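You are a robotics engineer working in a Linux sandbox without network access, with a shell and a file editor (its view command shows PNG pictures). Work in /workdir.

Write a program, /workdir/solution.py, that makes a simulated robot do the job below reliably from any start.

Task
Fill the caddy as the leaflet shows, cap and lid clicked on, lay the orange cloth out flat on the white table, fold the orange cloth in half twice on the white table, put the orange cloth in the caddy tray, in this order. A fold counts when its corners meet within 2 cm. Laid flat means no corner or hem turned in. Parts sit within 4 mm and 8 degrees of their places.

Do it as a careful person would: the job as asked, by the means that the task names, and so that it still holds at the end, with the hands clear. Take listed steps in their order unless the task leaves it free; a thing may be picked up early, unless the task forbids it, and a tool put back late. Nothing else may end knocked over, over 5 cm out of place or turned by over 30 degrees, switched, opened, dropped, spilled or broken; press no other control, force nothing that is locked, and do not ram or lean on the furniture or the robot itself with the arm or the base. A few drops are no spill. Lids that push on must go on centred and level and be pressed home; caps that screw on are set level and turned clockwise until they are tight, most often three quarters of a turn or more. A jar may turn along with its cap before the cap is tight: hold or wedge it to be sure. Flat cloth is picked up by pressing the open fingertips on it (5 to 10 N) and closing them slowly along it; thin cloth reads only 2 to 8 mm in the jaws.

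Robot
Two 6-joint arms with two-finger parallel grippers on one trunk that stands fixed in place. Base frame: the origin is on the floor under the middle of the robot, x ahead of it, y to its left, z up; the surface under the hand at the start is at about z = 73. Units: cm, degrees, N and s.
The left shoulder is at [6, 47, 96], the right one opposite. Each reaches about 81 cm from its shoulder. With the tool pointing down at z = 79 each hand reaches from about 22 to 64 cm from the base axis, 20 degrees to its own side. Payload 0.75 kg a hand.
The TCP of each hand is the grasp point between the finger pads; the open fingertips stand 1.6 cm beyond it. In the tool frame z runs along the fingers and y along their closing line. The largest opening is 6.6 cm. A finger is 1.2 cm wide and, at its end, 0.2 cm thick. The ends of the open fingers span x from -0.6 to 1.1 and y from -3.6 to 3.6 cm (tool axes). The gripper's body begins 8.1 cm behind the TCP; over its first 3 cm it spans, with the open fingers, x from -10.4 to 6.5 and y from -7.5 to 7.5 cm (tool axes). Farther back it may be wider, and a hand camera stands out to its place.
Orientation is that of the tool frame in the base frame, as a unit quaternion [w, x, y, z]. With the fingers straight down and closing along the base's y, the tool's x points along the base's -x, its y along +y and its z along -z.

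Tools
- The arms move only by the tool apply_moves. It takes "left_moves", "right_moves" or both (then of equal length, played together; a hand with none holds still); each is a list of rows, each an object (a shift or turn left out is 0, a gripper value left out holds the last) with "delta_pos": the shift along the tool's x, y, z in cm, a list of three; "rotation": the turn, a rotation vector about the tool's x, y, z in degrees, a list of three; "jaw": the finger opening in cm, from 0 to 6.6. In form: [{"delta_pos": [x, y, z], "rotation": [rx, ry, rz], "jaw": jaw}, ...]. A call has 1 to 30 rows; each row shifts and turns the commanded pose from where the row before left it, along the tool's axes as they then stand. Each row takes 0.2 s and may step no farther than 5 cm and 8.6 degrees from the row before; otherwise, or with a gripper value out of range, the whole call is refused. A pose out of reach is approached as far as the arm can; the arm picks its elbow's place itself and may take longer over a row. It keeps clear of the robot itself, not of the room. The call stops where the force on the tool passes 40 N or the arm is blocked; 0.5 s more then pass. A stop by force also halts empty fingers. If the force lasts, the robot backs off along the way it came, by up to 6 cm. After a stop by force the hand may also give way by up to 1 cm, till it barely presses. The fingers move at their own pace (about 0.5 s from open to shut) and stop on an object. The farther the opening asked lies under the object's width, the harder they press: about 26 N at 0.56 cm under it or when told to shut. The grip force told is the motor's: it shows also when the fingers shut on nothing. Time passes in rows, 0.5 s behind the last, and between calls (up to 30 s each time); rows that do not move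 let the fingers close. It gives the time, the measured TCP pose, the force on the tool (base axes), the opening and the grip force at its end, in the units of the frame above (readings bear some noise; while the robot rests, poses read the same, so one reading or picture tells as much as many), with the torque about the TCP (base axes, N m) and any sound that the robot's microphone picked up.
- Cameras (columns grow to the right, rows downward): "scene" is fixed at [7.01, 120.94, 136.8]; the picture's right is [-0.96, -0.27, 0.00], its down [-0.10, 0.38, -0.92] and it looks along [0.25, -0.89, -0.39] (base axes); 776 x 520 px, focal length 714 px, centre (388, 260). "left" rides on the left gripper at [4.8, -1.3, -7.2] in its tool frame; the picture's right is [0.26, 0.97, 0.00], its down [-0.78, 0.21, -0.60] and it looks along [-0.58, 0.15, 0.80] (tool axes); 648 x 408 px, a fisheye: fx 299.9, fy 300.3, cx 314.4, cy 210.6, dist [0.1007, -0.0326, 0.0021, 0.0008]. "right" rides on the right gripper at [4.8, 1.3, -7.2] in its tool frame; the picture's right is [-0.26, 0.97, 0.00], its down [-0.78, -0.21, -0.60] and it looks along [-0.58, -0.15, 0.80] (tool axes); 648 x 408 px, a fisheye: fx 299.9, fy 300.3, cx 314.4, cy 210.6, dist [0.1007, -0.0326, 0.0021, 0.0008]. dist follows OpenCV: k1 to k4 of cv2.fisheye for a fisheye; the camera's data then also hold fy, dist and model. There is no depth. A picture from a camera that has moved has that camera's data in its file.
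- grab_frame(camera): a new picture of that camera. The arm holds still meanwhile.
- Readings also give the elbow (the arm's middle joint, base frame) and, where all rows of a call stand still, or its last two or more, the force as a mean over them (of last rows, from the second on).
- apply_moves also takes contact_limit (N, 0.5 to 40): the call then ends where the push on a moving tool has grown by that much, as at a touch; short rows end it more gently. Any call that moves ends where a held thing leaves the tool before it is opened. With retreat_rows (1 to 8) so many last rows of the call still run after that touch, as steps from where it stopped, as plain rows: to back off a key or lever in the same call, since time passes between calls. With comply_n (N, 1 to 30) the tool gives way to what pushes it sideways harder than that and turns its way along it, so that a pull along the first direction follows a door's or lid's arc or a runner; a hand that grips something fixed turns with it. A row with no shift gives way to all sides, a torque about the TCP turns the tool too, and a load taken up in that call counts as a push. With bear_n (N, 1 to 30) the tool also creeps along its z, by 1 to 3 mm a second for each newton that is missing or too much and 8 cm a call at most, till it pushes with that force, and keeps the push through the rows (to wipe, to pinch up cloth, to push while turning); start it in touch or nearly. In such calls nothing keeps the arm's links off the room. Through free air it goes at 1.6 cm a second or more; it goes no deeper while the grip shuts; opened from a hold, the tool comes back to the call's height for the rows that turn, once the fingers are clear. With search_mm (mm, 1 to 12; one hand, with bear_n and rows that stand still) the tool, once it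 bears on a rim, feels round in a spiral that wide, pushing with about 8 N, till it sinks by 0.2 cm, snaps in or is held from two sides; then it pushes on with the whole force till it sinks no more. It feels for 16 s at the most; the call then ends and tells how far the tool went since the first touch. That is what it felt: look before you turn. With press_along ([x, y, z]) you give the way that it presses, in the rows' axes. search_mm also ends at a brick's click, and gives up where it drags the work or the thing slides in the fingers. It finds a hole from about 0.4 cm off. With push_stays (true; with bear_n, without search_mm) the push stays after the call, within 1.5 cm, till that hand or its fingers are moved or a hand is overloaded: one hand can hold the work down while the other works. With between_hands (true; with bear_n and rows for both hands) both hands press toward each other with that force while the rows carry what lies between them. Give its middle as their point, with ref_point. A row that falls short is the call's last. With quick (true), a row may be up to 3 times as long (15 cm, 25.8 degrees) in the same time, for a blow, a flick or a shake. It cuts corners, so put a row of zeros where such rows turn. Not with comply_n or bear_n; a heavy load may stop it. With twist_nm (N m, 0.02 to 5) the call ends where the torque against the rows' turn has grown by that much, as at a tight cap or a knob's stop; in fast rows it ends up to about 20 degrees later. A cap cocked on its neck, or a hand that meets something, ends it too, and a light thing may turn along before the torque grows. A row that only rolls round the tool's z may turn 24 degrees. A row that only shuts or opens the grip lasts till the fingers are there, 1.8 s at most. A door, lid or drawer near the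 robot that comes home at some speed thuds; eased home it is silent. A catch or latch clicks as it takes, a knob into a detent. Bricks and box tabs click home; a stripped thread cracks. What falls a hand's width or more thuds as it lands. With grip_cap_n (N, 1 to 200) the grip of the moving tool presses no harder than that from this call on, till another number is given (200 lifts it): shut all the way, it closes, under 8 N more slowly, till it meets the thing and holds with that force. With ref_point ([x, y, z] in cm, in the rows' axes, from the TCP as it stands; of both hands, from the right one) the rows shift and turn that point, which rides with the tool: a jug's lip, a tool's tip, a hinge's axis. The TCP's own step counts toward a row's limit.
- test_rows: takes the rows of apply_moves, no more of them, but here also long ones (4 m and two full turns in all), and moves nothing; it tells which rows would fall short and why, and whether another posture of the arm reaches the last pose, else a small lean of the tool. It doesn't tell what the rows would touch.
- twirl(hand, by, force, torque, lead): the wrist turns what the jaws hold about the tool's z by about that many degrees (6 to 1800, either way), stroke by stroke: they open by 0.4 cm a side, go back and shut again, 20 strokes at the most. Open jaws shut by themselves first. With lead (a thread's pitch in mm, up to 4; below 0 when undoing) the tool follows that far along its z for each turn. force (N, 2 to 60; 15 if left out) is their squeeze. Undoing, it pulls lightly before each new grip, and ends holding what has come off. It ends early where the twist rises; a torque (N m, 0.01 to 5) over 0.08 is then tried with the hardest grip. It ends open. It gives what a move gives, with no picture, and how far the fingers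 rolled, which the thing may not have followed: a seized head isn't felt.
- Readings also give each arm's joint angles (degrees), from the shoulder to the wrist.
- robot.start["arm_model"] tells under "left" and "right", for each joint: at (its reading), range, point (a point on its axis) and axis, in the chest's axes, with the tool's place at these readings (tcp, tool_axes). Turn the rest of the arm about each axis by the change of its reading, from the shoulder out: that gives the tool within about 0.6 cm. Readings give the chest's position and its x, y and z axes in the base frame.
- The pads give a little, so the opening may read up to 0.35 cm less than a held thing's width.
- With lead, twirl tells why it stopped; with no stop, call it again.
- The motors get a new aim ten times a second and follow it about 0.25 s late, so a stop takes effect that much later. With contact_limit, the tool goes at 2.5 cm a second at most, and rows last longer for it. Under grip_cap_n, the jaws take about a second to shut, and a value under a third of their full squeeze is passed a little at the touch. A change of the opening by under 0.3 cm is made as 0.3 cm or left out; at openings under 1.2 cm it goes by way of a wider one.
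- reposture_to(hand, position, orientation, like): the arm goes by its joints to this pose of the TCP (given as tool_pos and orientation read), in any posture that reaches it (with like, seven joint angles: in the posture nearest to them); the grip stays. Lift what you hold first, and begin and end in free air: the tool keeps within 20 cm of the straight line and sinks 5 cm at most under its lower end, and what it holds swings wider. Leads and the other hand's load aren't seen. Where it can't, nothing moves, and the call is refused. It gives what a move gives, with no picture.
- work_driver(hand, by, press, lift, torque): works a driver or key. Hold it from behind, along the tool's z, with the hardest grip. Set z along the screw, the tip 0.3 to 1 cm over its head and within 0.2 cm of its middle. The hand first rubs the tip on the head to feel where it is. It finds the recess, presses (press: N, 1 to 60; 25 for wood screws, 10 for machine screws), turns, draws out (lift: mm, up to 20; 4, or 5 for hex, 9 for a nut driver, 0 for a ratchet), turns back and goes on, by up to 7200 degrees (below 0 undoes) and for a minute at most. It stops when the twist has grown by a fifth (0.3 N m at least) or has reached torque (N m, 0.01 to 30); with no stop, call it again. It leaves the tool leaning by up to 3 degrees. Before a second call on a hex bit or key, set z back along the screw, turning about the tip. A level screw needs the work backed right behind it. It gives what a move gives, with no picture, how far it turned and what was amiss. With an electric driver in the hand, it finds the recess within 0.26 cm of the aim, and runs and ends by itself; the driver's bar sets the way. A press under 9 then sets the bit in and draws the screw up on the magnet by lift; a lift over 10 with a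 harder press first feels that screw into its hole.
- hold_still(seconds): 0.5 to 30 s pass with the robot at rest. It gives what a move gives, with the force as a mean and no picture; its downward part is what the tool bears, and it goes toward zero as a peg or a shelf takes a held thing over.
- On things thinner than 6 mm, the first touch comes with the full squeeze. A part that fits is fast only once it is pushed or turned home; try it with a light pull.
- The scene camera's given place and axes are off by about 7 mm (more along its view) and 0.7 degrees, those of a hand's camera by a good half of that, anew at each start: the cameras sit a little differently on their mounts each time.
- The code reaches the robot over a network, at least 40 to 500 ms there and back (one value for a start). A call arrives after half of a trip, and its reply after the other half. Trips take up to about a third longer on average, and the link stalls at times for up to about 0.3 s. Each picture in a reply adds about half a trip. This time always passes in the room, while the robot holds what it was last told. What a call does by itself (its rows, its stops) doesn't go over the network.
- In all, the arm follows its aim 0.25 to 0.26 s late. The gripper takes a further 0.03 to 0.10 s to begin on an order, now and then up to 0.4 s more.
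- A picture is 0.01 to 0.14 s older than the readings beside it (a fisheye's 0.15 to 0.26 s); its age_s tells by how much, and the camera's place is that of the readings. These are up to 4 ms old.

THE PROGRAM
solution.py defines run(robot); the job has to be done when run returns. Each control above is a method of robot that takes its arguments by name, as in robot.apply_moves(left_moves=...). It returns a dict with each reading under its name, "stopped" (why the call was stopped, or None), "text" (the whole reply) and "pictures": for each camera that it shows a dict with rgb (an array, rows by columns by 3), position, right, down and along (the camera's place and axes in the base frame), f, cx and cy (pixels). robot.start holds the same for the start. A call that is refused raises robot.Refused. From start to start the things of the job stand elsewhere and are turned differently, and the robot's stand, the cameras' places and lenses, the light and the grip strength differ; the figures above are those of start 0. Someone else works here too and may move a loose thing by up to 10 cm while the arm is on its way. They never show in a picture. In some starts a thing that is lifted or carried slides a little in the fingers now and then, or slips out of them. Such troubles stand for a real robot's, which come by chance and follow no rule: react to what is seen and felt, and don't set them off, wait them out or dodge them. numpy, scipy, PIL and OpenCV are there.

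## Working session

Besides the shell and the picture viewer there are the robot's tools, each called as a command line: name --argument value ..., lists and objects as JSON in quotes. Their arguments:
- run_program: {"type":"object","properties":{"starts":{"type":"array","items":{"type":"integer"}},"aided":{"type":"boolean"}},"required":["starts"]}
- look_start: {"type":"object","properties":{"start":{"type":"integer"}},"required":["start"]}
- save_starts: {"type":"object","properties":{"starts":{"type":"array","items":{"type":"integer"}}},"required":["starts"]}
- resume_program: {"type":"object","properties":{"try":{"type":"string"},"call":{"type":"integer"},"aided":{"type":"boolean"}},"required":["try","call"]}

Start 0 reads:
time: 0.0
left_tool_pos: [39.96, 12.0, 96.33]
left_orientation: [-0.008, 0.003, 1.0, 0.007]
left_force: [-0.1, -0.7, -0.7]
left_ft_torque: [0.0, 0.0, -0.02]
left_finger_gap: 6.6
left_grasp_force: 0.0
left_joint angles: [45.9, 28.1, 0.0, 68.3, 0.1, 84.8, 45.5]
left_elbow: [19.5, 33.11, 119.6]
right_tool_pos: [36.12, -20.95, 100.69]
right_orientation: [-0.008, -0.003, 1.0, -0.006]
right_force: [-0.7, -0.1, 0.4]
right_ft_torque: [0.0, 0.05, 0.0]
right_finger_gap: 6.6
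right_grasp_force: 0.0
right_joint angles: [40.8, 8.8, 0.0, 89.0, 0.0, 83.3, 40.6]
right_elbow: [13.89, -40.22, 124.7]
chest position: [0.01, -0.01, 95.99]
chest axes: [[1.0, 0.0004, 0.0], [-0.0004, 1.0, 0.0], [0.0, 0.0, 1.0]]
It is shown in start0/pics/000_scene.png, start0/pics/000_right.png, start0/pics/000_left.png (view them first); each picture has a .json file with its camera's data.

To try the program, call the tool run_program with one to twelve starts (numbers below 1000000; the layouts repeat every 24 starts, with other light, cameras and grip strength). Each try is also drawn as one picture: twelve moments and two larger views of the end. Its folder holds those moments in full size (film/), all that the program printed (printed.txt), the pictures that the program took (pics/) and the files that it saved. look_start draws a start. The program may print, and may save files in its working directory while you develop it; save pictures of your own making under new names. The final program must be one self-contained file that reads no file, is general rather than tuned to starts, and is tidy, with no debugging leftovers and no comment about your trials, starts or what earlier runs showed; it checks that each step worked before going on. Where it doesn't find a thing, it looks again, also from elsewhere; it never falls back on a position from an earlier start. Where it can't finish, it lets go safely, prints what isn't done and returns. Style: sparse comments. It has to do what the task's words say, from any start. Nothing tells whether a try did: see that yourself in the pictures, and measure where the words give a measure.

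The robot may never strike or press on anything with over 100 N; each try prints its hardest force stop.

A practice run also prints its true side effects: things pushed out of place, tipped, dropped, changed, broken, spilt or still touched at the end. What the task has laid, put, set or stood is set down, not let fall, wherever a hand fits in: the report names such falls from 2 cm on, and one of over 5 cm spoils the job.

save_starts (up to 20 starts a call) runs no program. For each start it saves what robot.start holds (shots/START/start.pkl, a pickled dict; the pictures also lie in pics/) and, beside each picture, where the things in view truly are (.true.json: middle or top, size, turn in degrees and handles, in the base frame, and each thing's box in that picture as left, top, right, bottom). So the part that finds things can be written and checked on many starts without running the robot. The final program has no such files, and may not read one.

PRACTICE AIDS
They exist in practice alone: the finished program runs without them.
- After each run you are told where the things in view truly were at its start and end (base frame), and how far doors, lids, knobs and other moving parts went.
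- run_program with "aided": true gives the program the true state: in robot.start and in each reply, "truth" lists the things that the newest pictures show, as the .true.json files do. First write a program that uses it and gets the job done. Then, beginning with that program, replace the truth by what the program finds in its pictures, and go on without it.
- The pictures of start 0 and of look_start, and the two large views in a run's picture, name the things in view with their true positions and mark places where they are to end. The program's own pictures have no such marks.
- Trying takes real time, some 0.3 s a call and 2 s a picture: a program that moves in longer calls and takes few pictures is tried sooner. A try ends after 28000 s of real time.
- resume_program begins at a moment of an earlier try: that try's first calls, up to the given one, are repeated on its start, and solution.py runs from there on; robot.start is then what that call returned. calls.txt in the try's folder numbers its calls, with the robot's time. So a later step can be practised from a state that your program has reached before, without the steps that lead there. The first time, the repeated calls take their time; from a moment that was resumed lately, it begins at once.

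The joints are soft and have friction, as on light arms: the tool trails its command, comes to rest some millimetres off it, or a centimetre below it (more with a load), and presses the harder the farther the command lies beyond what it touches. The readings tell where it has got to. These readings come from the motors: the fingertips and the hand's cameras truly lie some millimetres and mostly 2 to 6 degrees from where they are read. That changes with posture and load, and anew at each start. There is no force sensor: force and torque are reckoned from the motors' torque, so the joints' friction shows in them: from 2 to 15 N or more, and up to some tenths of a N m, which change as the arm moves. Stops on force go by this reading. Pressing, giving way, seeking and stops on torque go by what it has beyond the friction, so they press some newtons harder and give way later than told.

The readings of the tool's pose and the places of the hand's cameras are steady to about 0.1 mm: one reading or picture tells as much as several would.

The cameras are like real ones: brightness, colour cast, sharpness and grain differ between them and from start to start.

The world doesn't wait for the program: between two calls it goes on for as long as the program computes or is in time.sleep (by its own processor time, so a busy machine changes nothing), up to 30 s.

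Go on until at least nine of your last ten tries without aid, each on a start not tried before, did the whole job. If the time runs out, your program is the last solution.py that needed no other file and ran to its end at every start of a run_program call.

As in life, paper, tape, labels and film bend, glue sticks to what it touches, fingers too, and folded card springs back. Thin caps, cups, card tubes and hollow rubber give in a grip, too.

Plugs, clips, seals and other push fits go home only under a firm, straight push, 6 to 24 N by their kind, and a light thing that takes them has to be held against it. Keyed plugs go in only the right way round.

```bash
cd /workdir; ls -laR . | head -50; cat start0/pics/*.json; nproc; free -g; python3 -c "import cv2, scipy, numpy; print(cv2.__version__, scipy.__version__, numpy.__version__)"; pip list 2>/dev/null
```

```text
.:
total 16
drwxr-xr-x  4 agent agent 4096 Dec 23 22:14 .
drwxr-xr-x 22 root  root  4096 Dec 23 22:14 ..
drwxr-xr-x  2 agent agent 4096 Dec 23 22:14 pics
drwxr-xr-x  3 agent agent 4096 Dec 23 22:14 start0

./pics:
total 8
drwxr-xr-x 2 agent agent 4096 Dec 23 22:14 .
drwxr-xr-x 4 agent agent 4096 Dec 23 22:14 ..

./start0:
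total 12
drwxr-xr-x 3 agent agent 4096 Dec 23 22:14 .
drwxr-xr-x 4 agent agent 4096 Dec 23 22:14 ..
drwxr-xr-x 2 agent agent 4096 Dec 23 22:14 pics

./start0/pics:
total 1236
drwxr-xr-x 2 agent agent   4096 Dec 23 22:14 .
drwxr-xr-x 3 agent agent   4096 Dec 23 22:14 ..
-rw-r--r-- 1 agent agent    271 Jan  1  1970 000_left.json
-rw-r--r-- 1 agent agent 368060 Jan  1  1970 000_left.png
-rw-r--r-- 1 agent agent    275 Jan  1  1970 000_right.json
-rw-r--r-- 1 agent agent 302843 Jan  1  1970 000_right.png
-rw-r--r-- 1 agent agent    195 Jan  1  1970 000_scene.json
-rw-r--r-- 1 agent agent 572962 Jan  1  1970 000_scene.png
{"position": [35.16, 10.57, 103.64], "right": [-0.2519, 0.9676, 0.0187], "down": [0.785, 0.1931, 0.5885], "along": [0.5659, 0.1629, -0.8082], "f": 299.9, "cx": 314.4, "cy": 210.6, "fy": 300.3, "dist": [0.1007, -0.0326, 0.0021, 0.0008], "model": "fisheye", "age_s": 0.213}{"position": [31.49, -19.69, 108.01], "right": [0.2512, 0.9678, -0.0158], "down": [0.7852, -0.1942, 0.5881], "along": [0.5661, -0.1601, -0.8086], "f": 299.9, "cx": 314.4, "cy": 210.6, "fy": 300.3, "dist": [0.1007, -0.0326, 0.0021, 0.0008], "model": "fisheye", "age_s": 0.226}{"position": [7.01, 120.94, 136.8], "right": [-0.9633, -0.2686, 0.0], "down": [-0.1046, 0.3752, -0.921], "along": [0.2474, -0.8872, -0.3896], "f": 714.3, "cx": 388.0, "cy": 260.0, "age_s": 0.028}2
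               total        used        free      shared  buff/cache   available
Mem:               3           0           3           0           0           3
Swap:              0           0           0
4.12.0 1.16.1 2.3.5
```

View /workdir/start0/pics/000_scene.png

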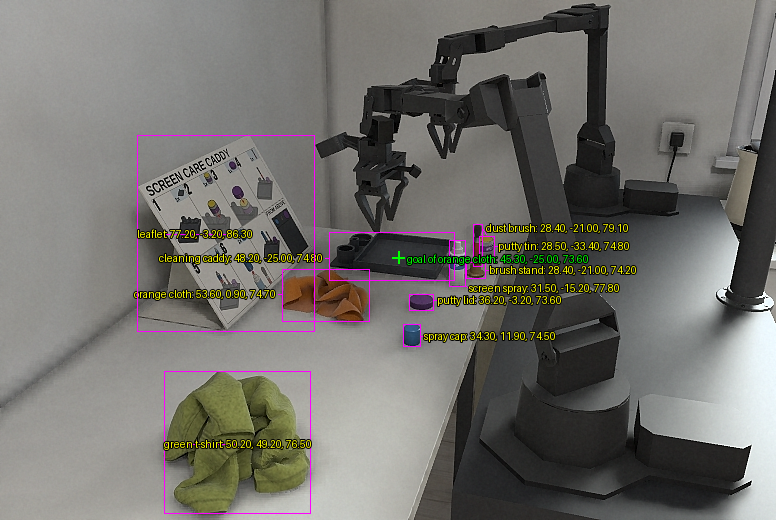

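View /workdir/start0/pics/000_right.png

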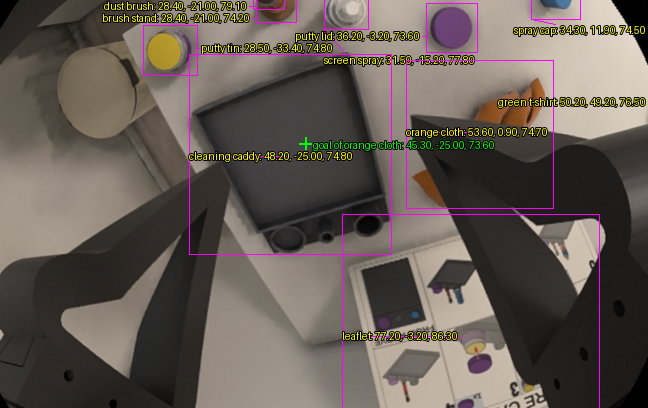

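View /workdir/start0/pics/000_left.png

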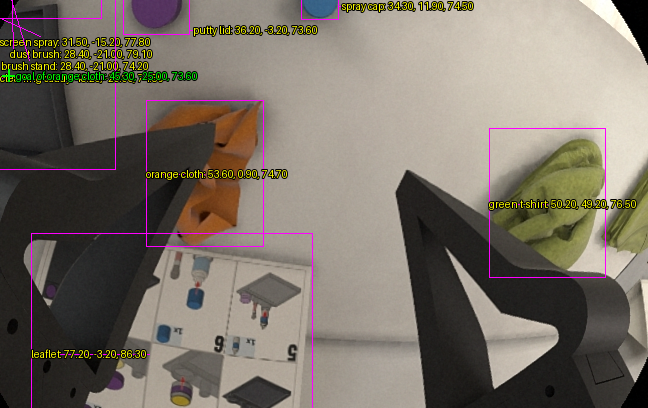

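save_starts --starts '[0,1,2,3,4,5,6,7,8,9,10,11,12,13,14,15,16,17,18,19]'

```text
shots/0: start.pkl, pics/000_scene.true.json, pics/000_right.true.json, pics/000_left.true.json
shots/1: start.pkl, pics/000_scene.true.json, pics/000_right.true.json, pics/000_left.true.json
shots/2: start.pkl, pics/000_scene.true.json, pics/000_right.true.json, pics/000_left.true.json
shots/3: start.pkl, pics/000_scene.true.json, pics/000_right.true.json, pics/000_left.true.json
shots/4: start.pkl, pics/000_scene.true.json, pics/000_right.true.json, pics/000_left.true.json
shots/5: start.pkl, pics/000_scene.true.json, pics/000_right.true.json, pics/000_left.true.json
shots/6: start.pkl, pics/000_scene.true.json, pics/000_right.true.json, pics/000_left.true.json
shots/7: start.pkl, pics/000_scene.true.json, pics/000_right.true.json, pics/000_left.true.json
shots/8: start.pkl, pics/000_scene.true.json, pics/000_right.true.json, pics/000_left.true.json
shots/9: start.pkl, pics/000_scene.true.json, pics/000_right.true.json, pics/000_left.true.json
shots/10: start.pkl, pics/000_scene.true.json, pics/000_right.true.json, pics/000_left.true.json
shots/11: start.pkl, pics/000_scene.true.json, pics/000_right.true.json, pics/000_left.true.json
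shots/12: start.pkl, pics/000_scene.true.json, pics/000_right.true.json, pics/000_left.true.json
shots/13: start.pkl, pics/000_scene.true.json, pics/000_right.true.json, pics/000_left.true.json
shots/14: start.pkl, pics/000_scene.true.json, pics/000_right.true.json, pics/000_left.true.json
shots/15: start.pkl, pics/000_scene.true.json, pics/000_right.true.json, pics/000_left.true.json
shots/16: start.pkl, pics/000_scene.true.json, pics/000_right.true.json, pics/000_left.true.json
shots/17: start.pkl, pics/000_scene.true.json, pics/000_right.true.json, pics/000_left.true.json
shots/18: start.pkl, pics/000_scene.true.json, pics/000_right.true.json, pics/000_left.true.json
shots/19: start.pkl, pics/000_scene.true.json, pics/000_right.true.json, pics/000_left.true.json
```

save_starts --starts '[20,21,22,23]'

```text
shots/20: start.pkl, pics/000_scene.true.json, pics/000_right.true.json, pics/000_left.true.json
shots/21: start.pkl, pics/000_scene.true.json, pics/000_right.true.json, pics/000_left.true.json
shots/22: start.pkl, pics/000_scene.true.json, pics/000_right.true.json, pics/000_left.true.json
shots/23: start.pkl, pics/000_scene.true.json, pics/000_right.true.json, pics/000_left.true.json
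```

```bash
cd /workdir; mkdir -p tmp; cat > tmp/summ.py <<'E'
import json,pickle,glob
for s in range(24):
    d=pickle.load(open(f'shots/{s}/start.pkl','rb'))
    th={}
    for c in ['scene','left','right']:
        for t in json.load(open(f'shots/{s}/pics/000_{c}.true.json'))['things']:
            th[t['name']]=t
    print('==',s,'L',d['left_tool_pos'],'R',d['right_tool_pos'],'chest',d['chest position'],'scene',d['pictures']['scene']['position'], d['pictures']['scene']['f'], d['pictures']['left']['f'])
    for n,t in sorted(th.items()):
        print('   ',n,t.get('centre',t.get('top')),t.get('size'),t.get('yaw'),t.get('lies_open',''),t.get('top_z',''))
E
python3 tmp/summ.py
```

```text
== 0 L [39.96, 12.0, 96.33] R [36.12, -20.95, 100.69] chest [0.01, -0.01, 95.99] scene [  7.01 120.94 136.8 ] 714.3 299.9
    brush stand [28.4, -21.0, 74.2] [3.9, 3.9, 2.4] -84.0  
    caddy tray [45.3, -25.0, 73.6] [18.0, 18.0] -90.0  
    cleaning caddy [48.2, -25.0, 74.8] [18.8, 24.6, 3.6] -90.0  
    dust brush [28.4, -21.0, 79.1] [1.8, 1.8, 11.0] -84.0  
    green t-shirt [50.2, 49.2, 76.5] None None 0.17 83.3
    leaflet [77.2, -3.2, 86.3] [42.0, 19.3, 26.5] -91.0  
    orange cloth [53.6, 0.9, 74.7] None None 0.3 78.4
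    putty lid [36.2, -3.2, 73.6] [4.8, 4.8, 1.3] 49.0  
    putty tin [28.5, -33.4, 74.8] [4.3, 4.3, 3.7] -22.0  
    screen spray [31.5, -15.2, 77.8] [3.1, 3.1, 9.6] 131.0  
    spray cap [34.3, 11.9, 74.5] [3.0, 3.0, 3.0] 134.0  
    white table [56.8, 28.0, 73.0] [132.0, 64.0] -90.0  
== 1 L [28.77, 2.84, 104.71] R [32.76, -33.06, 106.89] chest [0.0, 0.01, 95.98] scene [  1.95 -85.82 125.25] 618.9 299.9
    brush stand [32.2, -35.8, 74.2] [3.9, 3.9, 2.4] -92.0  
    caddy tray [45.3, -35.0, 73.6] [18.0, 18.0] -90.0  
    cleaning caddy [48.2, -35.0, 74.8] [18.8, 24.6, 3.6] -90.0  
    dust brush [32.2, -35.8, 79.1] [1.8, 1.8, 11.0] -92.0  
    orange cloth [54.5, -11.1, 74.5] None None 0.3 78.3
    putty lid [41.8, -21.4, 73.6] [4.8, 4.8, 1.3] -86.0  
    putty tin [31.8, -43.1, 74.8] [4.3, 4.3, 3.7] -101.0  
    screen spray [28.9, -20.0, 77.8] [3.1, 3.1, 9.6] -38.0  
    spray cap [28.8, -10.6, 74.5] [3.0, 3.0, 3.0] 57.0  
    white table [56.8, 18.0, 73.0] [132.0, 64.0] -90.0  
== 2 L [28.52, 4.9, 105.28] R [35.75, -21.53, 104.25] chest [0.02, 0.0, 96.0] scene [ 16.83 -87.16 110.94] 714.3 299.9
    brush stand [33.8, -34.1, 74.2] [3.9, 3.9, 2.4] -112.0  
    caddy tray [50.3, -30.0, 73.6] [18.0, 18.0] -90.0  
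    cleaning caddy [53.2, -30.0, 74.8] [18.8, 24.6, 3.6] -90.0  
    dust brush [33.8, -34.1, 79.1] [1.8, 1.8, 11.0] -112.0  
    orange cloth [57.7, -3.4, 74.9] None None 0.24 78.9
    putty lid [40.0, 2.9, 73.6] [4.8, 4.8, 1.3] -162.0  
    putty tin [32.3, -24.2, 74.8] [4.3, 4.3, 3.7] 30.0  
    screen spray [43.1, -11.5, 77.8] [3.1, 3.1, 9.6] -151.0  
    spray cap [30.9, -12.7, 74.5] [3.0, 3.0, 3.0] 98.0  
    white table [61.8, 23.0, 73.0] [132.0, 64.0] -90.0  
== 3 L [28.15, 6.52, 104.36] R [35.22, -30.89, 100.45] chest [0.01, -0.01, 96.01] scene [  8.93  -6.17 215.17] 714.3 299.9
    brush stand [35.6, -30.5, 74.2] [3.9, 3.9, 2.4] -90.0  
    caddy tray [50.3, -30.0, 73.6] [18.0, 18.0] -90.0  
    cleaning caddy [53.2, -30.0, 74.8] [18.8, 24.6, 3.6] -90.0  
    dust brush [35.6, -30.5, 79.1] [1.8, 1.8, 11.0] -90.0  
    orange cloth [55.2, -5.3, 75.1] None None 0.22 80.7
    putty lid [34.1, -23.5, 73.6] [4.8, 4.8, 1.3] 7.0  
    putty tin [36.0, -37.6, 74.8] [4.3, 4.3, 3.7] -133.0  
    screen spray [38.6, -0.6, 77.8] [3.1, 3.1, 9.6] -166.0  
    spray cap [44.0, -13.2, 74.5] [3.0, 3.0, 3.0] -169.0  
    white table [61.8, 23.0, 73.0] [132.0, 64.0] -90.0  
== 4 L [32.5, 13.89, 100.6] R [37.23, -18.69, 97.53] chest [-0.02, -0.0, 95.99] scene [  5.32  91.58 123.06] 669.3 299.9
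    brush stand [31.0, -20.8, 74.2] [3.9, 3.9, 2.4] -72.0  
    caddy tray [45.3, -20.0, 73.6] [18.0, 18.0] -90.0  
    cleaning caddy [48.2, -20.0, 74.8] [18.8, 24.6, 3.6] -90.0  
    dust brush [31.0, -20.8, 79.1] [1.8, 1.8, 11.0] -72.0  
    leaflet [74.0, -4.1, 86.3] [42.0, 19.3, 26.5] -90.0  
    orange cloth [48.9, 9.7, 74.8] None None 0.26 78.2
    putty lid [30.3, -11.4, 73.6] [4.8, 4.8, 1.3] 38.0  
    putty tin [29.4, -28.5, 74.8] [4.3, 4.3, 3.7] -75.0  
    screen spray [33.1, -2.9, 77.8] [3.1, 3.1, 9.6] 67.0  
    spray cap [38.6, 3.6, 74.5] [3.0, 3.0, 3.0] 68.0  
    white table [56.8, 33.0, 73.0] [132.0, 64.0] -90.0  
== 5 L [26.78, 11.15, 106.04] R [33.04, -12.33, 100.28] chest [0.01, 0.01, 96.01] scene [-26.13 -50.05 125.92] 714.3 299.9
    brush stand [29.7, -16.1, 74.2] [3.9, 3.9, 2.4] -90.0  
    caddy tray [45.3, -20.0, 73.6] [18.0, 18.0] -90.0  
    cleaning caddy [48.2, -20.0, 74.8] [18.8, 24.6, 3.6] -90.0  
    dust brush [29.7, -16.1, 79.1] [1.8, 1.8, 11.0] -90.0  
    orange cloth [52.7, 2.6, 74.3] None None 0.3 77.4
    putty lid [33.2, 5.5, 73.6] [4.8, 4.8, 1.3] 2.0  
    putty tin [29.3, -27.2, 74.8] [4.3, 4.3, 3.7] -111.0  
    screen spray [35.6, -4.5, 77.8] [3.1, 3.1, 9.6] 3.0  
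    spray cap [36.2, 15.4, 74.5] [3.0, 3.0, 3.0] -96.0  
    white table [56.8, 33.0, 73.0] [132.0, 64.0] -90.0  
== 6 L [28.54, 4.7, 105.46] R [47.25, -30.59, 96.76] chest [-0.01, 0.0, 96.01] scene [-55.14  82.81 140.3 ] 714.3 299.9
    brush stand [29.1, -22.9, 74.2] [3.9, 3.9, 2.4] -82.0  
    caddy tray [45.3, -25.0, 73.6] [18.0, 18.0] -90.0  
    cleaning caddy [48.2, -25.0, 74.8] [18.8, 24.6, 3.6] -90.0  
    dust brush [29.1, -22.9, 79.1] [1.8, 1.8, 11.0] -82.0  
    leaflet [75.9, -13.9, 86.3] [42.0, 19.3, 26.5] -86.0  
    orange cloth [51.2, -1.9, 74.9] None None 0.23 78.8
    putty lid [36.8, 14.5, 73.6] [4.8, 4.8, 1.3] -83.0  
    putty tin [29.1, -32.0, 74.8] [4.3, 4.3, 3.7] 83.0  
    screen spray [28.8, -17.0, 77.8] [3.1, 3.1, 9.6] 172.0  
    spray cap [33.1, -10.8, 74.5] [3.0, 3.0, 3.0] 29.0  
    white table [56.8, 28.0, 73.0] [132.0, 64.0] -90.0  
== 7 L [35.2, 0.62, 95.49] R [32.01, -32.56, 102.55] chest [0.0, -0.0, 96.0] scene [-20.05  56.79 117.1 ] 666.2 299.9
    brush stand [30.2, -44.2, 74.2] [3.9, 3.9, 2.4] -100.0  
    caddy tray [45.3, -40.0, 73.6] [18.0, 18.0] -90.0  
    cleaning caddy [48.2, -40.0, 74.8] [18.8, 24.6, 3.6] -90.0  
    dust brush [30.2, -44.2, 79.1] [1.8, 1.8, 11.0] -100.0  
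    green t-shirt [50.2, 34.1, 76.5] None None 0.17 83.3
    orange cloth [52.0, -16.9, 74.4] None None 0.31 77.9
    putty lid [31.4, -15.3, 73.6] [4.8, 4.8, 1.3] 161.0  
    putty tin [34.1, -26.0, 74.8] [4.3, 4.3, 3.7] -35.0  
    screen spray [38.8, -2.5, 77.8] [3.1, 3.1, 9.6] 122.0  
    spray cap [29.4, -38.5, 74.5] [3.0, 3.0, 3.0] 106.0  
    white table [56.8, 13.0, 73.0] [132.0, 64.0] -90.0  
== 8 L [28.35, 5.78, 104.93] R [37.99, -30.74, 96.91] chest [-0.01, 0.0, 96.0] scene [-29.81  56.2  129.41] 573.7 299.9
    brush stand [31.0, -26.5, 74.2] [3.9, 3.9, 2.4] -110.0  
    caddy tray [45.3, -30.0, 73.6] [18.0, 18.0] -90.0  
    cleaning caddy [48.2, -30.0, 74.8] [18.8, 24.6, 3.6] -90.0  
    dust brush [31.0, -26.5, 79.1] [1.8, 1.8, 11.0] -110.0  
    leaflet [74.5, -11.1, 86.3] [42.0, 19.3, 26.5] -84.0  
    orange cloth [56.6, -7.7, 75.1] None None 0.21 79.9
    putty lid [38.1, 3.7, 73.6] [4.8, 4.8, 1.3] 43.0  
    putty tin [29.6, -39.0, 74.8] [4.3, 4.3, 3.7] 111.0  
    screen spray [36.0, -15.1, 77.8] [3.1, 3.1, 9.6] -90.0  
    spray cap [37.9, -7.1, 74.5] [3.0, 3.0, 3.0] 15.0  
    white table [56.8, 23.0, 73.0] [132.0, 64.0] -90.0  
== 9 L [35.08, 2.72, 95.93] R [34.95, -40.18, 102.24] chest [-0.01, -0.01, 95.99] scene [ 15.18  80.25 118.91] 714.3 299.9
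    brush stand [28.9, -36.9, 74.2] [3.9, 3.9, 2.4] -80.0  
    caddy tray [45.3, -35.0, 73.6] [18.0, 18.0] -90.0  
    cleaning caddy [48.2, -35.0, 74.8] [18.8, 24.6, 3.6] -90.0  
    dust brush [28.9, -36.9, 79.1] [1.8, 1.8, 11.0] -80.0  
    green t-shirt [50.2, 39.1, 76.5] None None 0.17 83.3
    orange cloth [53.0, -12.6, 75.1] None None 0.2 80.5
    putty lid [35.8, -19.7, 73.6] [4.8, 4.8, 1.3] -5.0  
    putty tin [30.3, -44.1, 74.8] [4.3, 4.3, 3.7] -168.0  
    screen spray [31.4, -27.0, 77.8] [3.1, 3.1, 9.6] -32.0  
    spray cap [33.3, 2.5, 74.5] [3.0, 3.0, 3.0] -54.0  
    white table [56.8, 18.0, 73.0] [132.0, 64.0] -90.0  
== 10 L [28.91, 0.29, 104.75] R [39.67, -39.93, 99.15] chest [-0.0, -0.01, 95.99] scene [-30.35  53.97 124.65] 580.0 299.9
    brush stand [28.6, -35.0, 74.2] [3.9, 3.9, 2.4] -97.0  
    caddy tray [45.3, -35.0, 73.6] [18.0, 18.0] -90.0  
    cleaning caddy [48.2, -35.0, 74.8] [18.8, 24.6, 3.6] -90.0  
    dust brush [28.6, -35.0, 79.1] [1.8, 1.8, 11.0] -97.0  
    orange cloth [51.2, -9.7, 74.7] None None 0.23 78.1
    putty lid [36.5, -12.0, 73.6] [4.8, 4.8, 1.3] -177.0  
    putty tin [28.1, -42.3, 74.8] [4.3, 4.3, 3.7] -37.0  
    screen spray [32.1, -5.5, 77.8] [3.1, 3.1, 9.6] 2.0  
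    spray cap [38.2, -20.4, 74.5] [3.0, 3.0, 3.0] 20.0  
    white table [56.8, 18.0, 73.0] [132.0, 64.0] -90.0  
== 11 L [34.19, 8.67, 96.95] R [42.24, -23.83, 96.49] chest [0.01, 0.01, 96.01] scene [ -0.52 -74.79 124.4 ] 671.4 299.9
    brush stand [29.9, -25.9, 74.2] [3.9, 3.9, 2.4] -101.0  
    caddy tray [45.3, -25.0, 73.6] [18.0, 18.0] -90.0  
    cleaning caddy [48.2, -25.0, 74.8] [18.8, 24.6, 3.6] -90.0  
    dust brush [29.9, -25.9, 79.1] [1.8, 1.8, 11.0] -101.0  
    leaflet [74.4, -7.2, 86.3] [42.0, 19.3, 26.5] -87.0  
    orange cloth [54.3, -0.2, 74.7] None None 0.24 77.9
    putty lid [31.4, -4.7, 73.6] [4.8, 4.8, 1.3] 179.0  
    putty tin [30.1, -15.5, 74.8] [4.3, 4.3, 3.7] 14.0  
    screen spray [41.9, -11.7, 77.8] [3.1, 3.1, 9.6] 42.0  
    spray cap [31.5, -33.8, 74.5] [3.0, 3.0, 3.0] 32.0  
    white table [56.8, 28.0, 73.0] [132.0, 64.0] -90.0  
== 12 L [34.15, 8.98, 101.31] R [35.14, -22.55, 105.18] chest [0.01, -0.0, 96.02] scene [ 30.36  95.72 109.89] 714.3 299.9
    brush stand [36.1, -21.4, 74.2] [3.9, 3.9, 2.4] -97.0  
    caddy tray [50.3, -25.0, 73.6] [18.0, 18.0] -90.0  
    cleaning caddy [53.2, -25.0, 74.8] [18.8, 24.6, 3.6] -90.0  
    dust brush [36.1, -21.4, 79.1] [1.8, 1.8, 11.0] -97.0  
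    orange cloth [57.5, 1.3, 74.6] None None 0.26 78.0
    putty lid [45.5, 15.8, 73.6] [4.8, 4.8, 1.3] -120.0  
    putty tin [33.5, -35.0, 74.8] [4.3, 4.3, 3.7] -95.0  
    screen spray [38.3, -8.9, 77.8] [3.1, 3.1, 9.6] -18.0  
    spray cap [31.5, -5.2, 74.5] [3.0, 3.0, 3.0] 30.0  
    white table [61.8, 28.0, 73.0] [132.0, 64.0] -90.0  
== 13 L [32.99, 12.8, 99.45] R [36.09, -21.04, 105.19] chest [-0.0, -0.0, 96.01] scene [  1.54 -80.83 122.51] 714.3 299.9
    brush stand [30.8, -24.8, 74.2] [3.9, 3.9, 2.4] -82.0  
    caddy tray [45.3, -25.0, 73.6] [18.0, 18.0] -90.0  
    cleaning caddy [48.2, -25.0, 74.8] [18.8, 24.6, 3.6] -90.0  
    dust brush [30.8, -24.8, 79.1] [1.8, 1.8, 11.0] -82.0  
    orange cloth [49.4, -0.2, 74.4] None None 0.3 77.8
    putty lid [31.3, 2.9, 73.6] [4.8, 4.8, 1.3] 110.0  
    putty tin [28.0, -32.8, 74.8] [4.3, 4.3, 3.7] 44.0  
    screen spray [33.5, 15.2, 77.8] [3.1, 3.1, 9.6] 95.0  
    spray cap [33.2, -6.1, 74.5] [3.0, 3.0, 3.0] 161.0  
    white table [56.8, 28.0, 73.0] [132.0, 64.0] -90.0  
== 14 L [34.89, 4.72, 96.69] R [34.68, -23.3, 104.02] chest [-0.0, 0.02, 96.01] scene [  9.25  90.72 116.04] 699.3 299.9
    brush stand [31.0, -25.7, 74.2] [3.9, 3.9, 2.4] -80.0  
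    caddy tray [45.3, -25.0, 73.6] [18.0, 18.0] -90.0  
    cleaning caddy [48.2, -25.0, 74.8] [18.8, 24.6, 3.6] -90.0  
    dust brush [31.0, -25.7, 79.1] [1.8, 1.8, 11.0] -80.0  
    leaflet [75.6, -4.4, 86.3] [42.0, 19.3, 26.5] -88.0  
    orange cloth [47.6, -1.8, 74.8] None None 0.24 79.0
    putty lid [29.2, -9.1, 73.6] [4.8, 4.8, 1.3] 106.0  
    putty tin [28.5, -33.4, 74.8] [4.3, 4.3, 3.7] 37.0  
    screen spray [31.9, -19.6, 77.8] [3.1, 3.1, 9.6] -31.0  
    spray cap [34.3, -1.8, 74.5] [3.0, 3.0, 3.0] -115.0  
    white table [56.8, 28.0, 73.0] [132.0, 64.0] -90.0  
== 15 L [34.94, 4.7, 98.23] R [39.61, -38.73, 99.64] chest [0.0, 0.01, 96.01] scene [  0.71 -82.57 118.55] 696.9 299.9
    brush stand [30.9, -31.3, 74.2] [3.9, 3.9, 2.4] -92.0  
    caddy tray [45.3, -30.0, 73.6] [18.0, 18.0] -90.0  
    cleaning caddy [48.2, -30.0, 74.8] [18.8, 24.6, 3.6] -90.0  
    dust brush [30.9, -31.3, 79.1] [1.8, 1.8, 11.0] -92.0  
    orange cloth [55.9, -7.6, 74.7] None None 0.23 78.8
    putty lid [28.9, 4.0, 73.6] [4.8, 4.8, 1.3] 49.0  
    putty tin [30.6, -39.9, 74.8] [4.3, 4.3, 3.7] 81.0  
    screen spray [40.4, -16.3, 77.8] [3.1, 3.1, 9.6] 6.0  
    spray cap [28.1, -20.2, 74.5] [3.0, 3.0, 3.0] -26.0  
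    white table [56.8, 23.0, 73.0] [132.0, 64.0] -90.0  
== 16 L [28.48, -4.0, 95.6] R [33.98, -37.39, 96.02] chest [0.01, 0.0, 95.98] scene [ 14.42 -95.1  124.81] 632.7 299.9
    brush stand [29.3, -40.8, 74.2] [3.9, 3.9, 2.4] -86.0  
    caddy tray [45.3, -40.0, 73.6] [18.0, 18.0] -90.0  
    cleaning caddy [48.2, -40.0, 74.8] [18.8, 24.6, 3.6] -90.0  
    dust brush [29.3, -40.8, 79.1] [1.8, 1.8, 11.0] -86.0  
    leaflet [74.4, -22.7, 86.3] [42.0, 19.3, 26.5] -92.0  
    orange cloth [52.8, -12.6, 74.7] None None 0.25 78.0
    putty lid [33.4, -14.6, 73.6] [4.8, 4.8, 1.3] 94.0  
    putty tin [28.6, -49.4, 74.8] [4.3, 4.3, 3.7] 105.0  
    screen spray [39.3, -8.4, 77.8] [3.1, 3.1, 9.6] 169.0  
    spray cap [35.4, -26.9, 74.5] [3.0, 3.0, 3.0] -126.0  
    white table [56.8, 13.0, 73.0] [132.0, 64.0] -90.0  
== 17 L [39.7, 12.74, 96.88] R [27.04, -10.14, 105.9] chest [0.01, 0.01, 95.99] scene [  3.52  92.12 118.64] 672.5 299.9
    brush stand [30.3, -19.3, 74.2] [3.9, 3.9, 2.4] -77.0  
    caddy tray [45.3, -20.0, 73.6] [18.0, 18.0] -90.0  
    cleaning caddy [48.2, -20.0, 74.8] [18.8, 24.6, 3.6] -90.0  
    dust brush [30.3, -19.3, 79.1] [1.8, 1.8, 11.0] -77.0  
    leaflet [76.3, -1.2, 86.3] [42.0, 19.3, 26.5] -96.0  
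    orange cloth [51.4, 8.1, 74.5] None None 0.33 78.3
    putty lid [33.6, -2.0, 73.6] [4.8, 4.8, 1.3] 162.0  
    putty tin [29.9, -28.9, 74.8] [4.3, 4.3, 3.7] -161.0  
    screen spray [35.5, 5.0, 77.8] [3.1, 3.1, 9.6] 71.0  
    spray cap [34.7, 15.0, 74.5] [3.0, 3.0, 3.0] 107.0  
    white table [56.8, 33.0, 73.0] [132.0, 64.0] -90.0  
== 18 L [28.75, 0.31, 93.59] R [35.76, -40.25, 104.01] chest [-0.01, -0.0, 95.99] scene [  2.64 -26.53 177.78] 565.1 299.9
    brush stand [28.0, -32.5, 74.2] [3.9, 3.9, 2.4] -91.0  
    caddy tray [45.3, -35.0, 73.6] [18.0, 18.0] -90.0  
    cleaning caddy [48.2, -35.0, 74.8] [18.8, 24.6, 3.6] -90.0  
    dust brush [28.0, -32.5, 79.1] [1.8, 1.8, 11.0] -91.0  
    orange cloth [50.9, -11.1, 74.8] None None 0.24 78.4
    putty lid [36.1, -2.2, 73.6] [4.8, 4.8, 1.3] -5.0  
    putty tin [30.5, -47.1, 74.8] [4.3, 4.3, 3.7] 9.0  
    screen spray [37.0, -21.0, 77.8] [3.1, 3.1, 9.6] 5.0  
    spray cap [33.2, -14.2, 74.5] [3.0, 3.0, 3.0] -74.0  
    white table [56.8, 18.0, 73.0] [132.0, 64.0] -90.0  
== 19 L [35.01, 4.44, 100.75] R [34.58, -30.4, 99.38] chest [-0.01, 0.0, 96.0] scene [ 13.33  84.15 121.36] 714.3 299.9
    brush stand [31.7, -28.9, 74.2] [3.9, 3.9, 2.4] -64.0  
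    caddy tray [45.3, -30.0, 73.6] [18.0, 18.0] -90.0  
    cleaning caddy [48.2, -30.0, 74.8] [18.8, 24.6, 3.6] -90.0  
    dust brush [31.7, -28.9, 79.1] [1.8, 1.8, 11.0] -64.0  
    leaflet [75.0, -19.2, 86.3] [42.0, 19.3, 26.5] -97.0  
    orange cloth [53.8, -1.9, 74.4] None None 0.31 77.9
    putty lid [28.3, -10.8, 73.6] [4.8, 4.8, 1.3] 115.0  
    putty tin [31.7, -37.2, 74.8] [4.3, 4.3, 3.7] 13.0  
    screen spray [44.4, 4.5, 77.8] [3.1, 3.1, 9.6] -12.0  
    spray cap [38.5, -12.7, 74.5] [3.0, 3.0, 3.0] 100.0  
    white table [56.8, 23.0, 73.0] [132.0, 64.0] -90.0  
== 20 L [28.0, 7.4, 105.88] R [41.23, -26.77, 101.89] chest [-0.0, -0.01, 96.01] scene [ 16.86 -78.89 124.3 ] 641.1 299.9
    brush stand [30.9, -28.7, 74.2] [3.9, 3.9, 2.4] -71.0  
    caddy tray [45.3, -25.0, 73.6] [18.0, 18.0] -90.0  
    cleaning caddy [48.2, -25.0, 74.8] [18.8, 24.6, 3.6] -90.0  
    dust brush [30.9, -28.7, 79.1] [1.8, 1.8, 11.0] -71.0  
    leaflet [73.9, -13.9, 86.3] [42.0, 19.3, 26.5] -88.0  
    orange cloth [53.4, 1.2, 75.0] None None 0.23 80.6
    putty lid [31.6, -0.2, 73.6] [4.8, 4.8, 1.3] 8.0  
    putty tin [30.4, -14.5, 74.8] [4.3, 4.3, 3.7] 127.0  
    screen spray [36.9, 7.9, 77.8] [3.1, 3.1, 9.6] 87.0  
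    spray cap [39.5, -8.2, 74.5] [3.0, 3.0, 3.0] 99.0  
    white table [56.8, 28.0, 73.0] [132.0, 64.0] -90.0  
== 21 L [28.6, 4.3, 106.13] R [43.21, -31.64, 99.98] chest [0.0, 0.01, 95.99] scene [-32.4   55.44 112.28] 578.6 299.9
    brush stand [33.3, -26.4, 74.2] [3.9, 3.9, 2.4] -104.0  
    caddy tray [50.3, -30.0, 73.6] [18.0, 18.0] -90.0  
    cleaning caddy [53.2, -30.0, 74.8] [18.8, 24.6, 3.6] -90.0  
    dust brush [33.3, -26.4, 79.1] [1.8, 1.8, 11.0] -104.0  
    leaflet [79.0, -15.5, 86.3] [42.0, 19.3, 26.5] -86.0  
    orange cloth [60.8, -4.2, 74.8] None None 0.22 78.9
    putty lid [43.0, -12.1, 73.6] [4.8, 4.8, 1.3] 110.0  
    putty tin [34.8, -40.8, 74.8] [4.3, 4.3, 3.7] -117.0  
    screen spray [34.6, -0.1, 77.8] [3.1, 3.1, 9.6] -84.0  
    spray cap [32.5, -12.5, 74.5] [3.0, 3.0, 3.0] 121.0  
    white table [61.8, 23.0, 73.0] [132.0, 64.0] -90.0  
== 22 L [28.23, 6.27, 105.6] R [43.6, -33.06, 104.62] chest [-0.0, -0.01, 95.99] scene [-24.78  64.72 122.51] 598.3 299.9
    brush stand [28.3, -30.2, 74.2] [3.9, 3.9, 2.4] -83.0  
    caddy tray [45.3, -30.0, 73.6] [18.0, 18.0] -90.0  
    cleaning caddy [48.2, -30.0, 74.8] [18.8, 24.6, 3.6] -90.0  
    dust brush [28.3, -30.2, 79.1] [1.8, 1.8, 11.0] -83.0  
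    leaflet [71.9, -20.5, 86.3] [42.0, 19.3, 26.5] -90.0  
    orange cloth [53.2, -6.6, 74.6] None None 0.29 78.1
    putty lid [30.3, -0.8, 73.6] [4.8, 4.8, 1.3] 64.0  
    putty tin [30.3, -37.1, 74.8] [4.3, 4.3, 3.7] -62.0  
    screen spray [38.9, -14.0, 77.8] [3.1, 3.1, 9.6] -39.0  
    spray cap [30.3, -13.9, 74.5] [3.0, 3.0, 3.0] 170.0  
    white table [56.8, 23.0, 73.0] [132.0, 64.0] -90.0  
== 23 L [34.29, 8.25, 100.74] R [41.99, -29.83, 103.93] chest [0.0, 0.01, 95.99] scene [ 17.42  14.3  182.86] 543.0 299.9
    brush stand [30.6, -21.6, 74.2] [3.9, 3.9, 2.4] -102.0  
    caddy tray [45.3, -25.0, 73.6] [18.0, 18.0] -90.0  
    cleaning caddy [48.2, -25.0, 74.8] [18.8, 24.6, 3.6] -90.0  
    dust brush [30.6, -21.6, 79.1] [1.8, 1.8, 11.0] -102.0  
    leaflet [72.6, -11.2, 86.3] [42.0, 19.3, 26.5] -90.0  
    orange cloth [53.1, -2.2, 74.7] None None 0.22 78.9
    putty lid [33.1, -5.5, 73.6] [4.8, 4.8, 1.3] -82.0  
    putty tin [28.4, -33.3, 74.8] [4.3, 4.3, 3.7] 168.0  
    screen spray [29.9, -13.8, 77.8] [3.1, 3.1, 9.6] -46.0  
    spray cap [39.7, -10.9, 74.5] [3.0, 3.0, 3.0] 118.0  
    white table [56.8, 28.0, 73.0] [132.0, 64.0] -90.0  
```

```bash
cd /workdir; cat > tmp/mont.py <<'E'
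import sys,cv2,numpy as np
def mont(files,out,cols=3,scale=1.0):
    ims=[cv2.imread(f) if isinstance(f,str) else f for f in files]
    ims=[cv2.resize(i,None,fx=scale,fy=scale,interpolation=cv2.INTER_AREA if scale<1 else cv2.INTER_CUBIC) for i in ims]
    h=max(i.shape[0] for i in ims);w=max(i.shape[1] for i in ims)
    rows=(len(ims)+cols-1)//cols
    M=np.zeros((rows*h,cols*w,3),np.uint8)
    for k,i in enumerate(ims):
        M[k//cols*h:k//cols*h+i.shape[0],k%cols*w:k%cols*w+i.shape[1]]=i
    cv2.imwrite(out,M)
if __name__=='__main__':
    mont(sys.argv[4:],sys.argv[1],int(sys.argv[2]),float(sys.argv[3]))
E
python3 tmp/mont.py tmp/m1.png 3 0.8 $(for s in 1 2 3 4 5 6 7 8 9 10 11 12; do echo shots/$s/pics/000_scene.png; done)
```

```text
(no output)
```

View /workdir/tmp/m1.png

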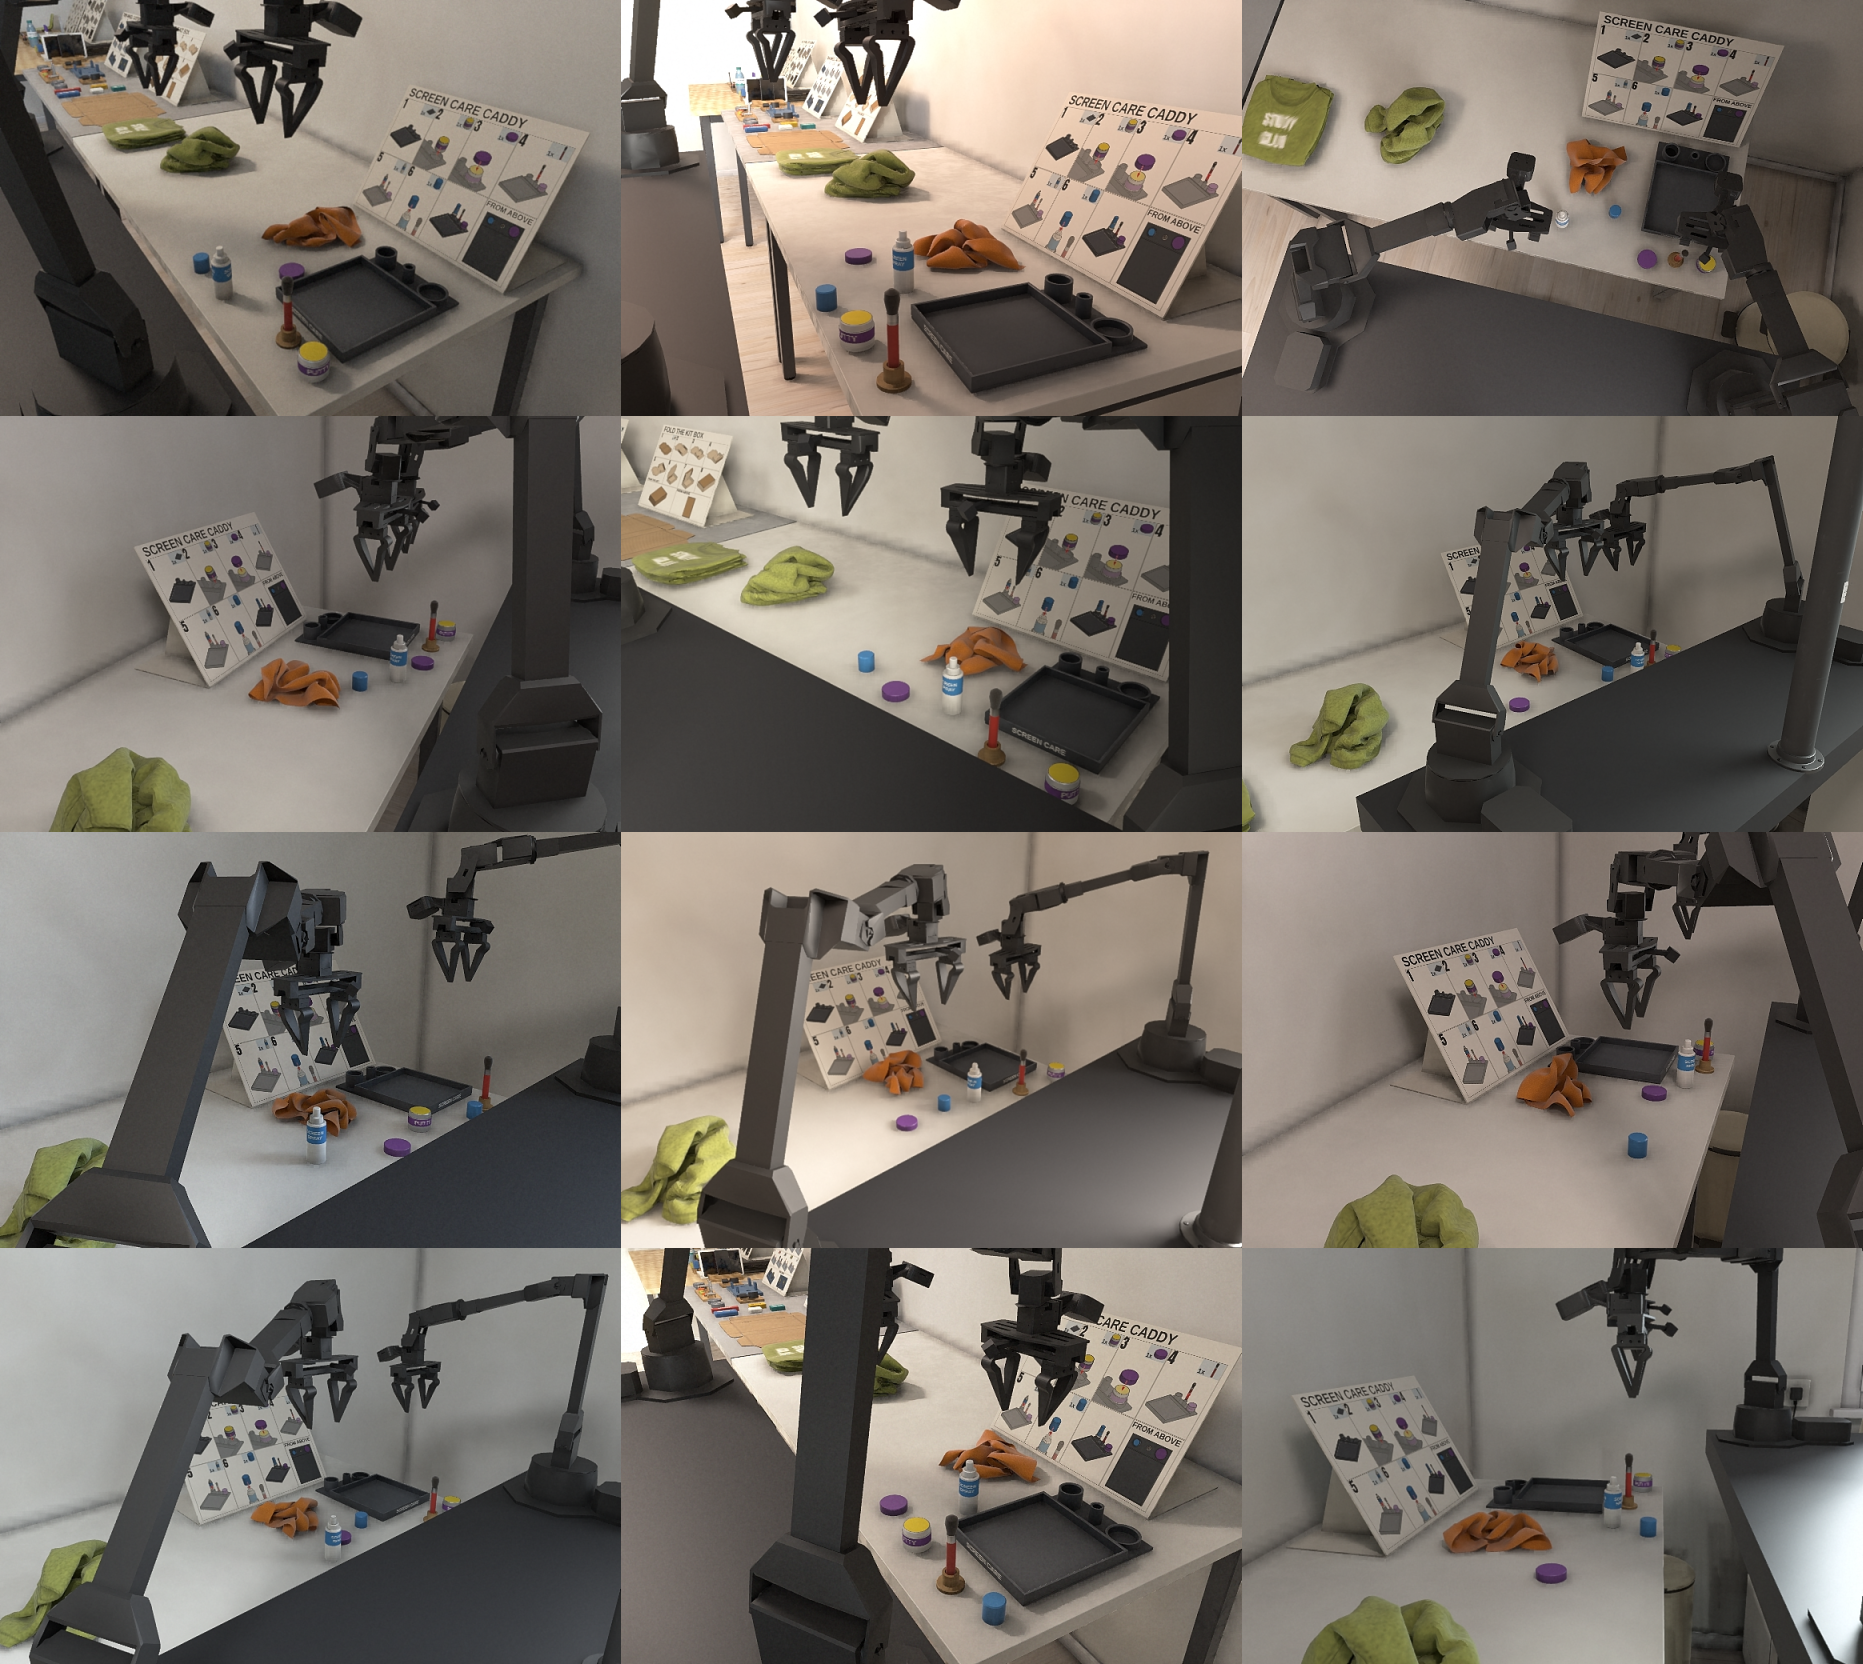

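```bash
cd /workdir; python3 -c "
import cv2
i=cv2.imread('shots/2/pics/000_scene.png')
cv2.imwrite('tmp/a.png',cv2.resize(i[100:520,230:776],None,fx=3,fy=3,interpolation=cv2.INTER_CUBIC))
"; python3 tmp/mont.py tmp/m1.png 3 0.8 $(for s in 13 14 15 16 17 18 19 20 21 22 23 0; do echo shots/$s/pics/000_scene.png; done)
```

```text
(no output)
```

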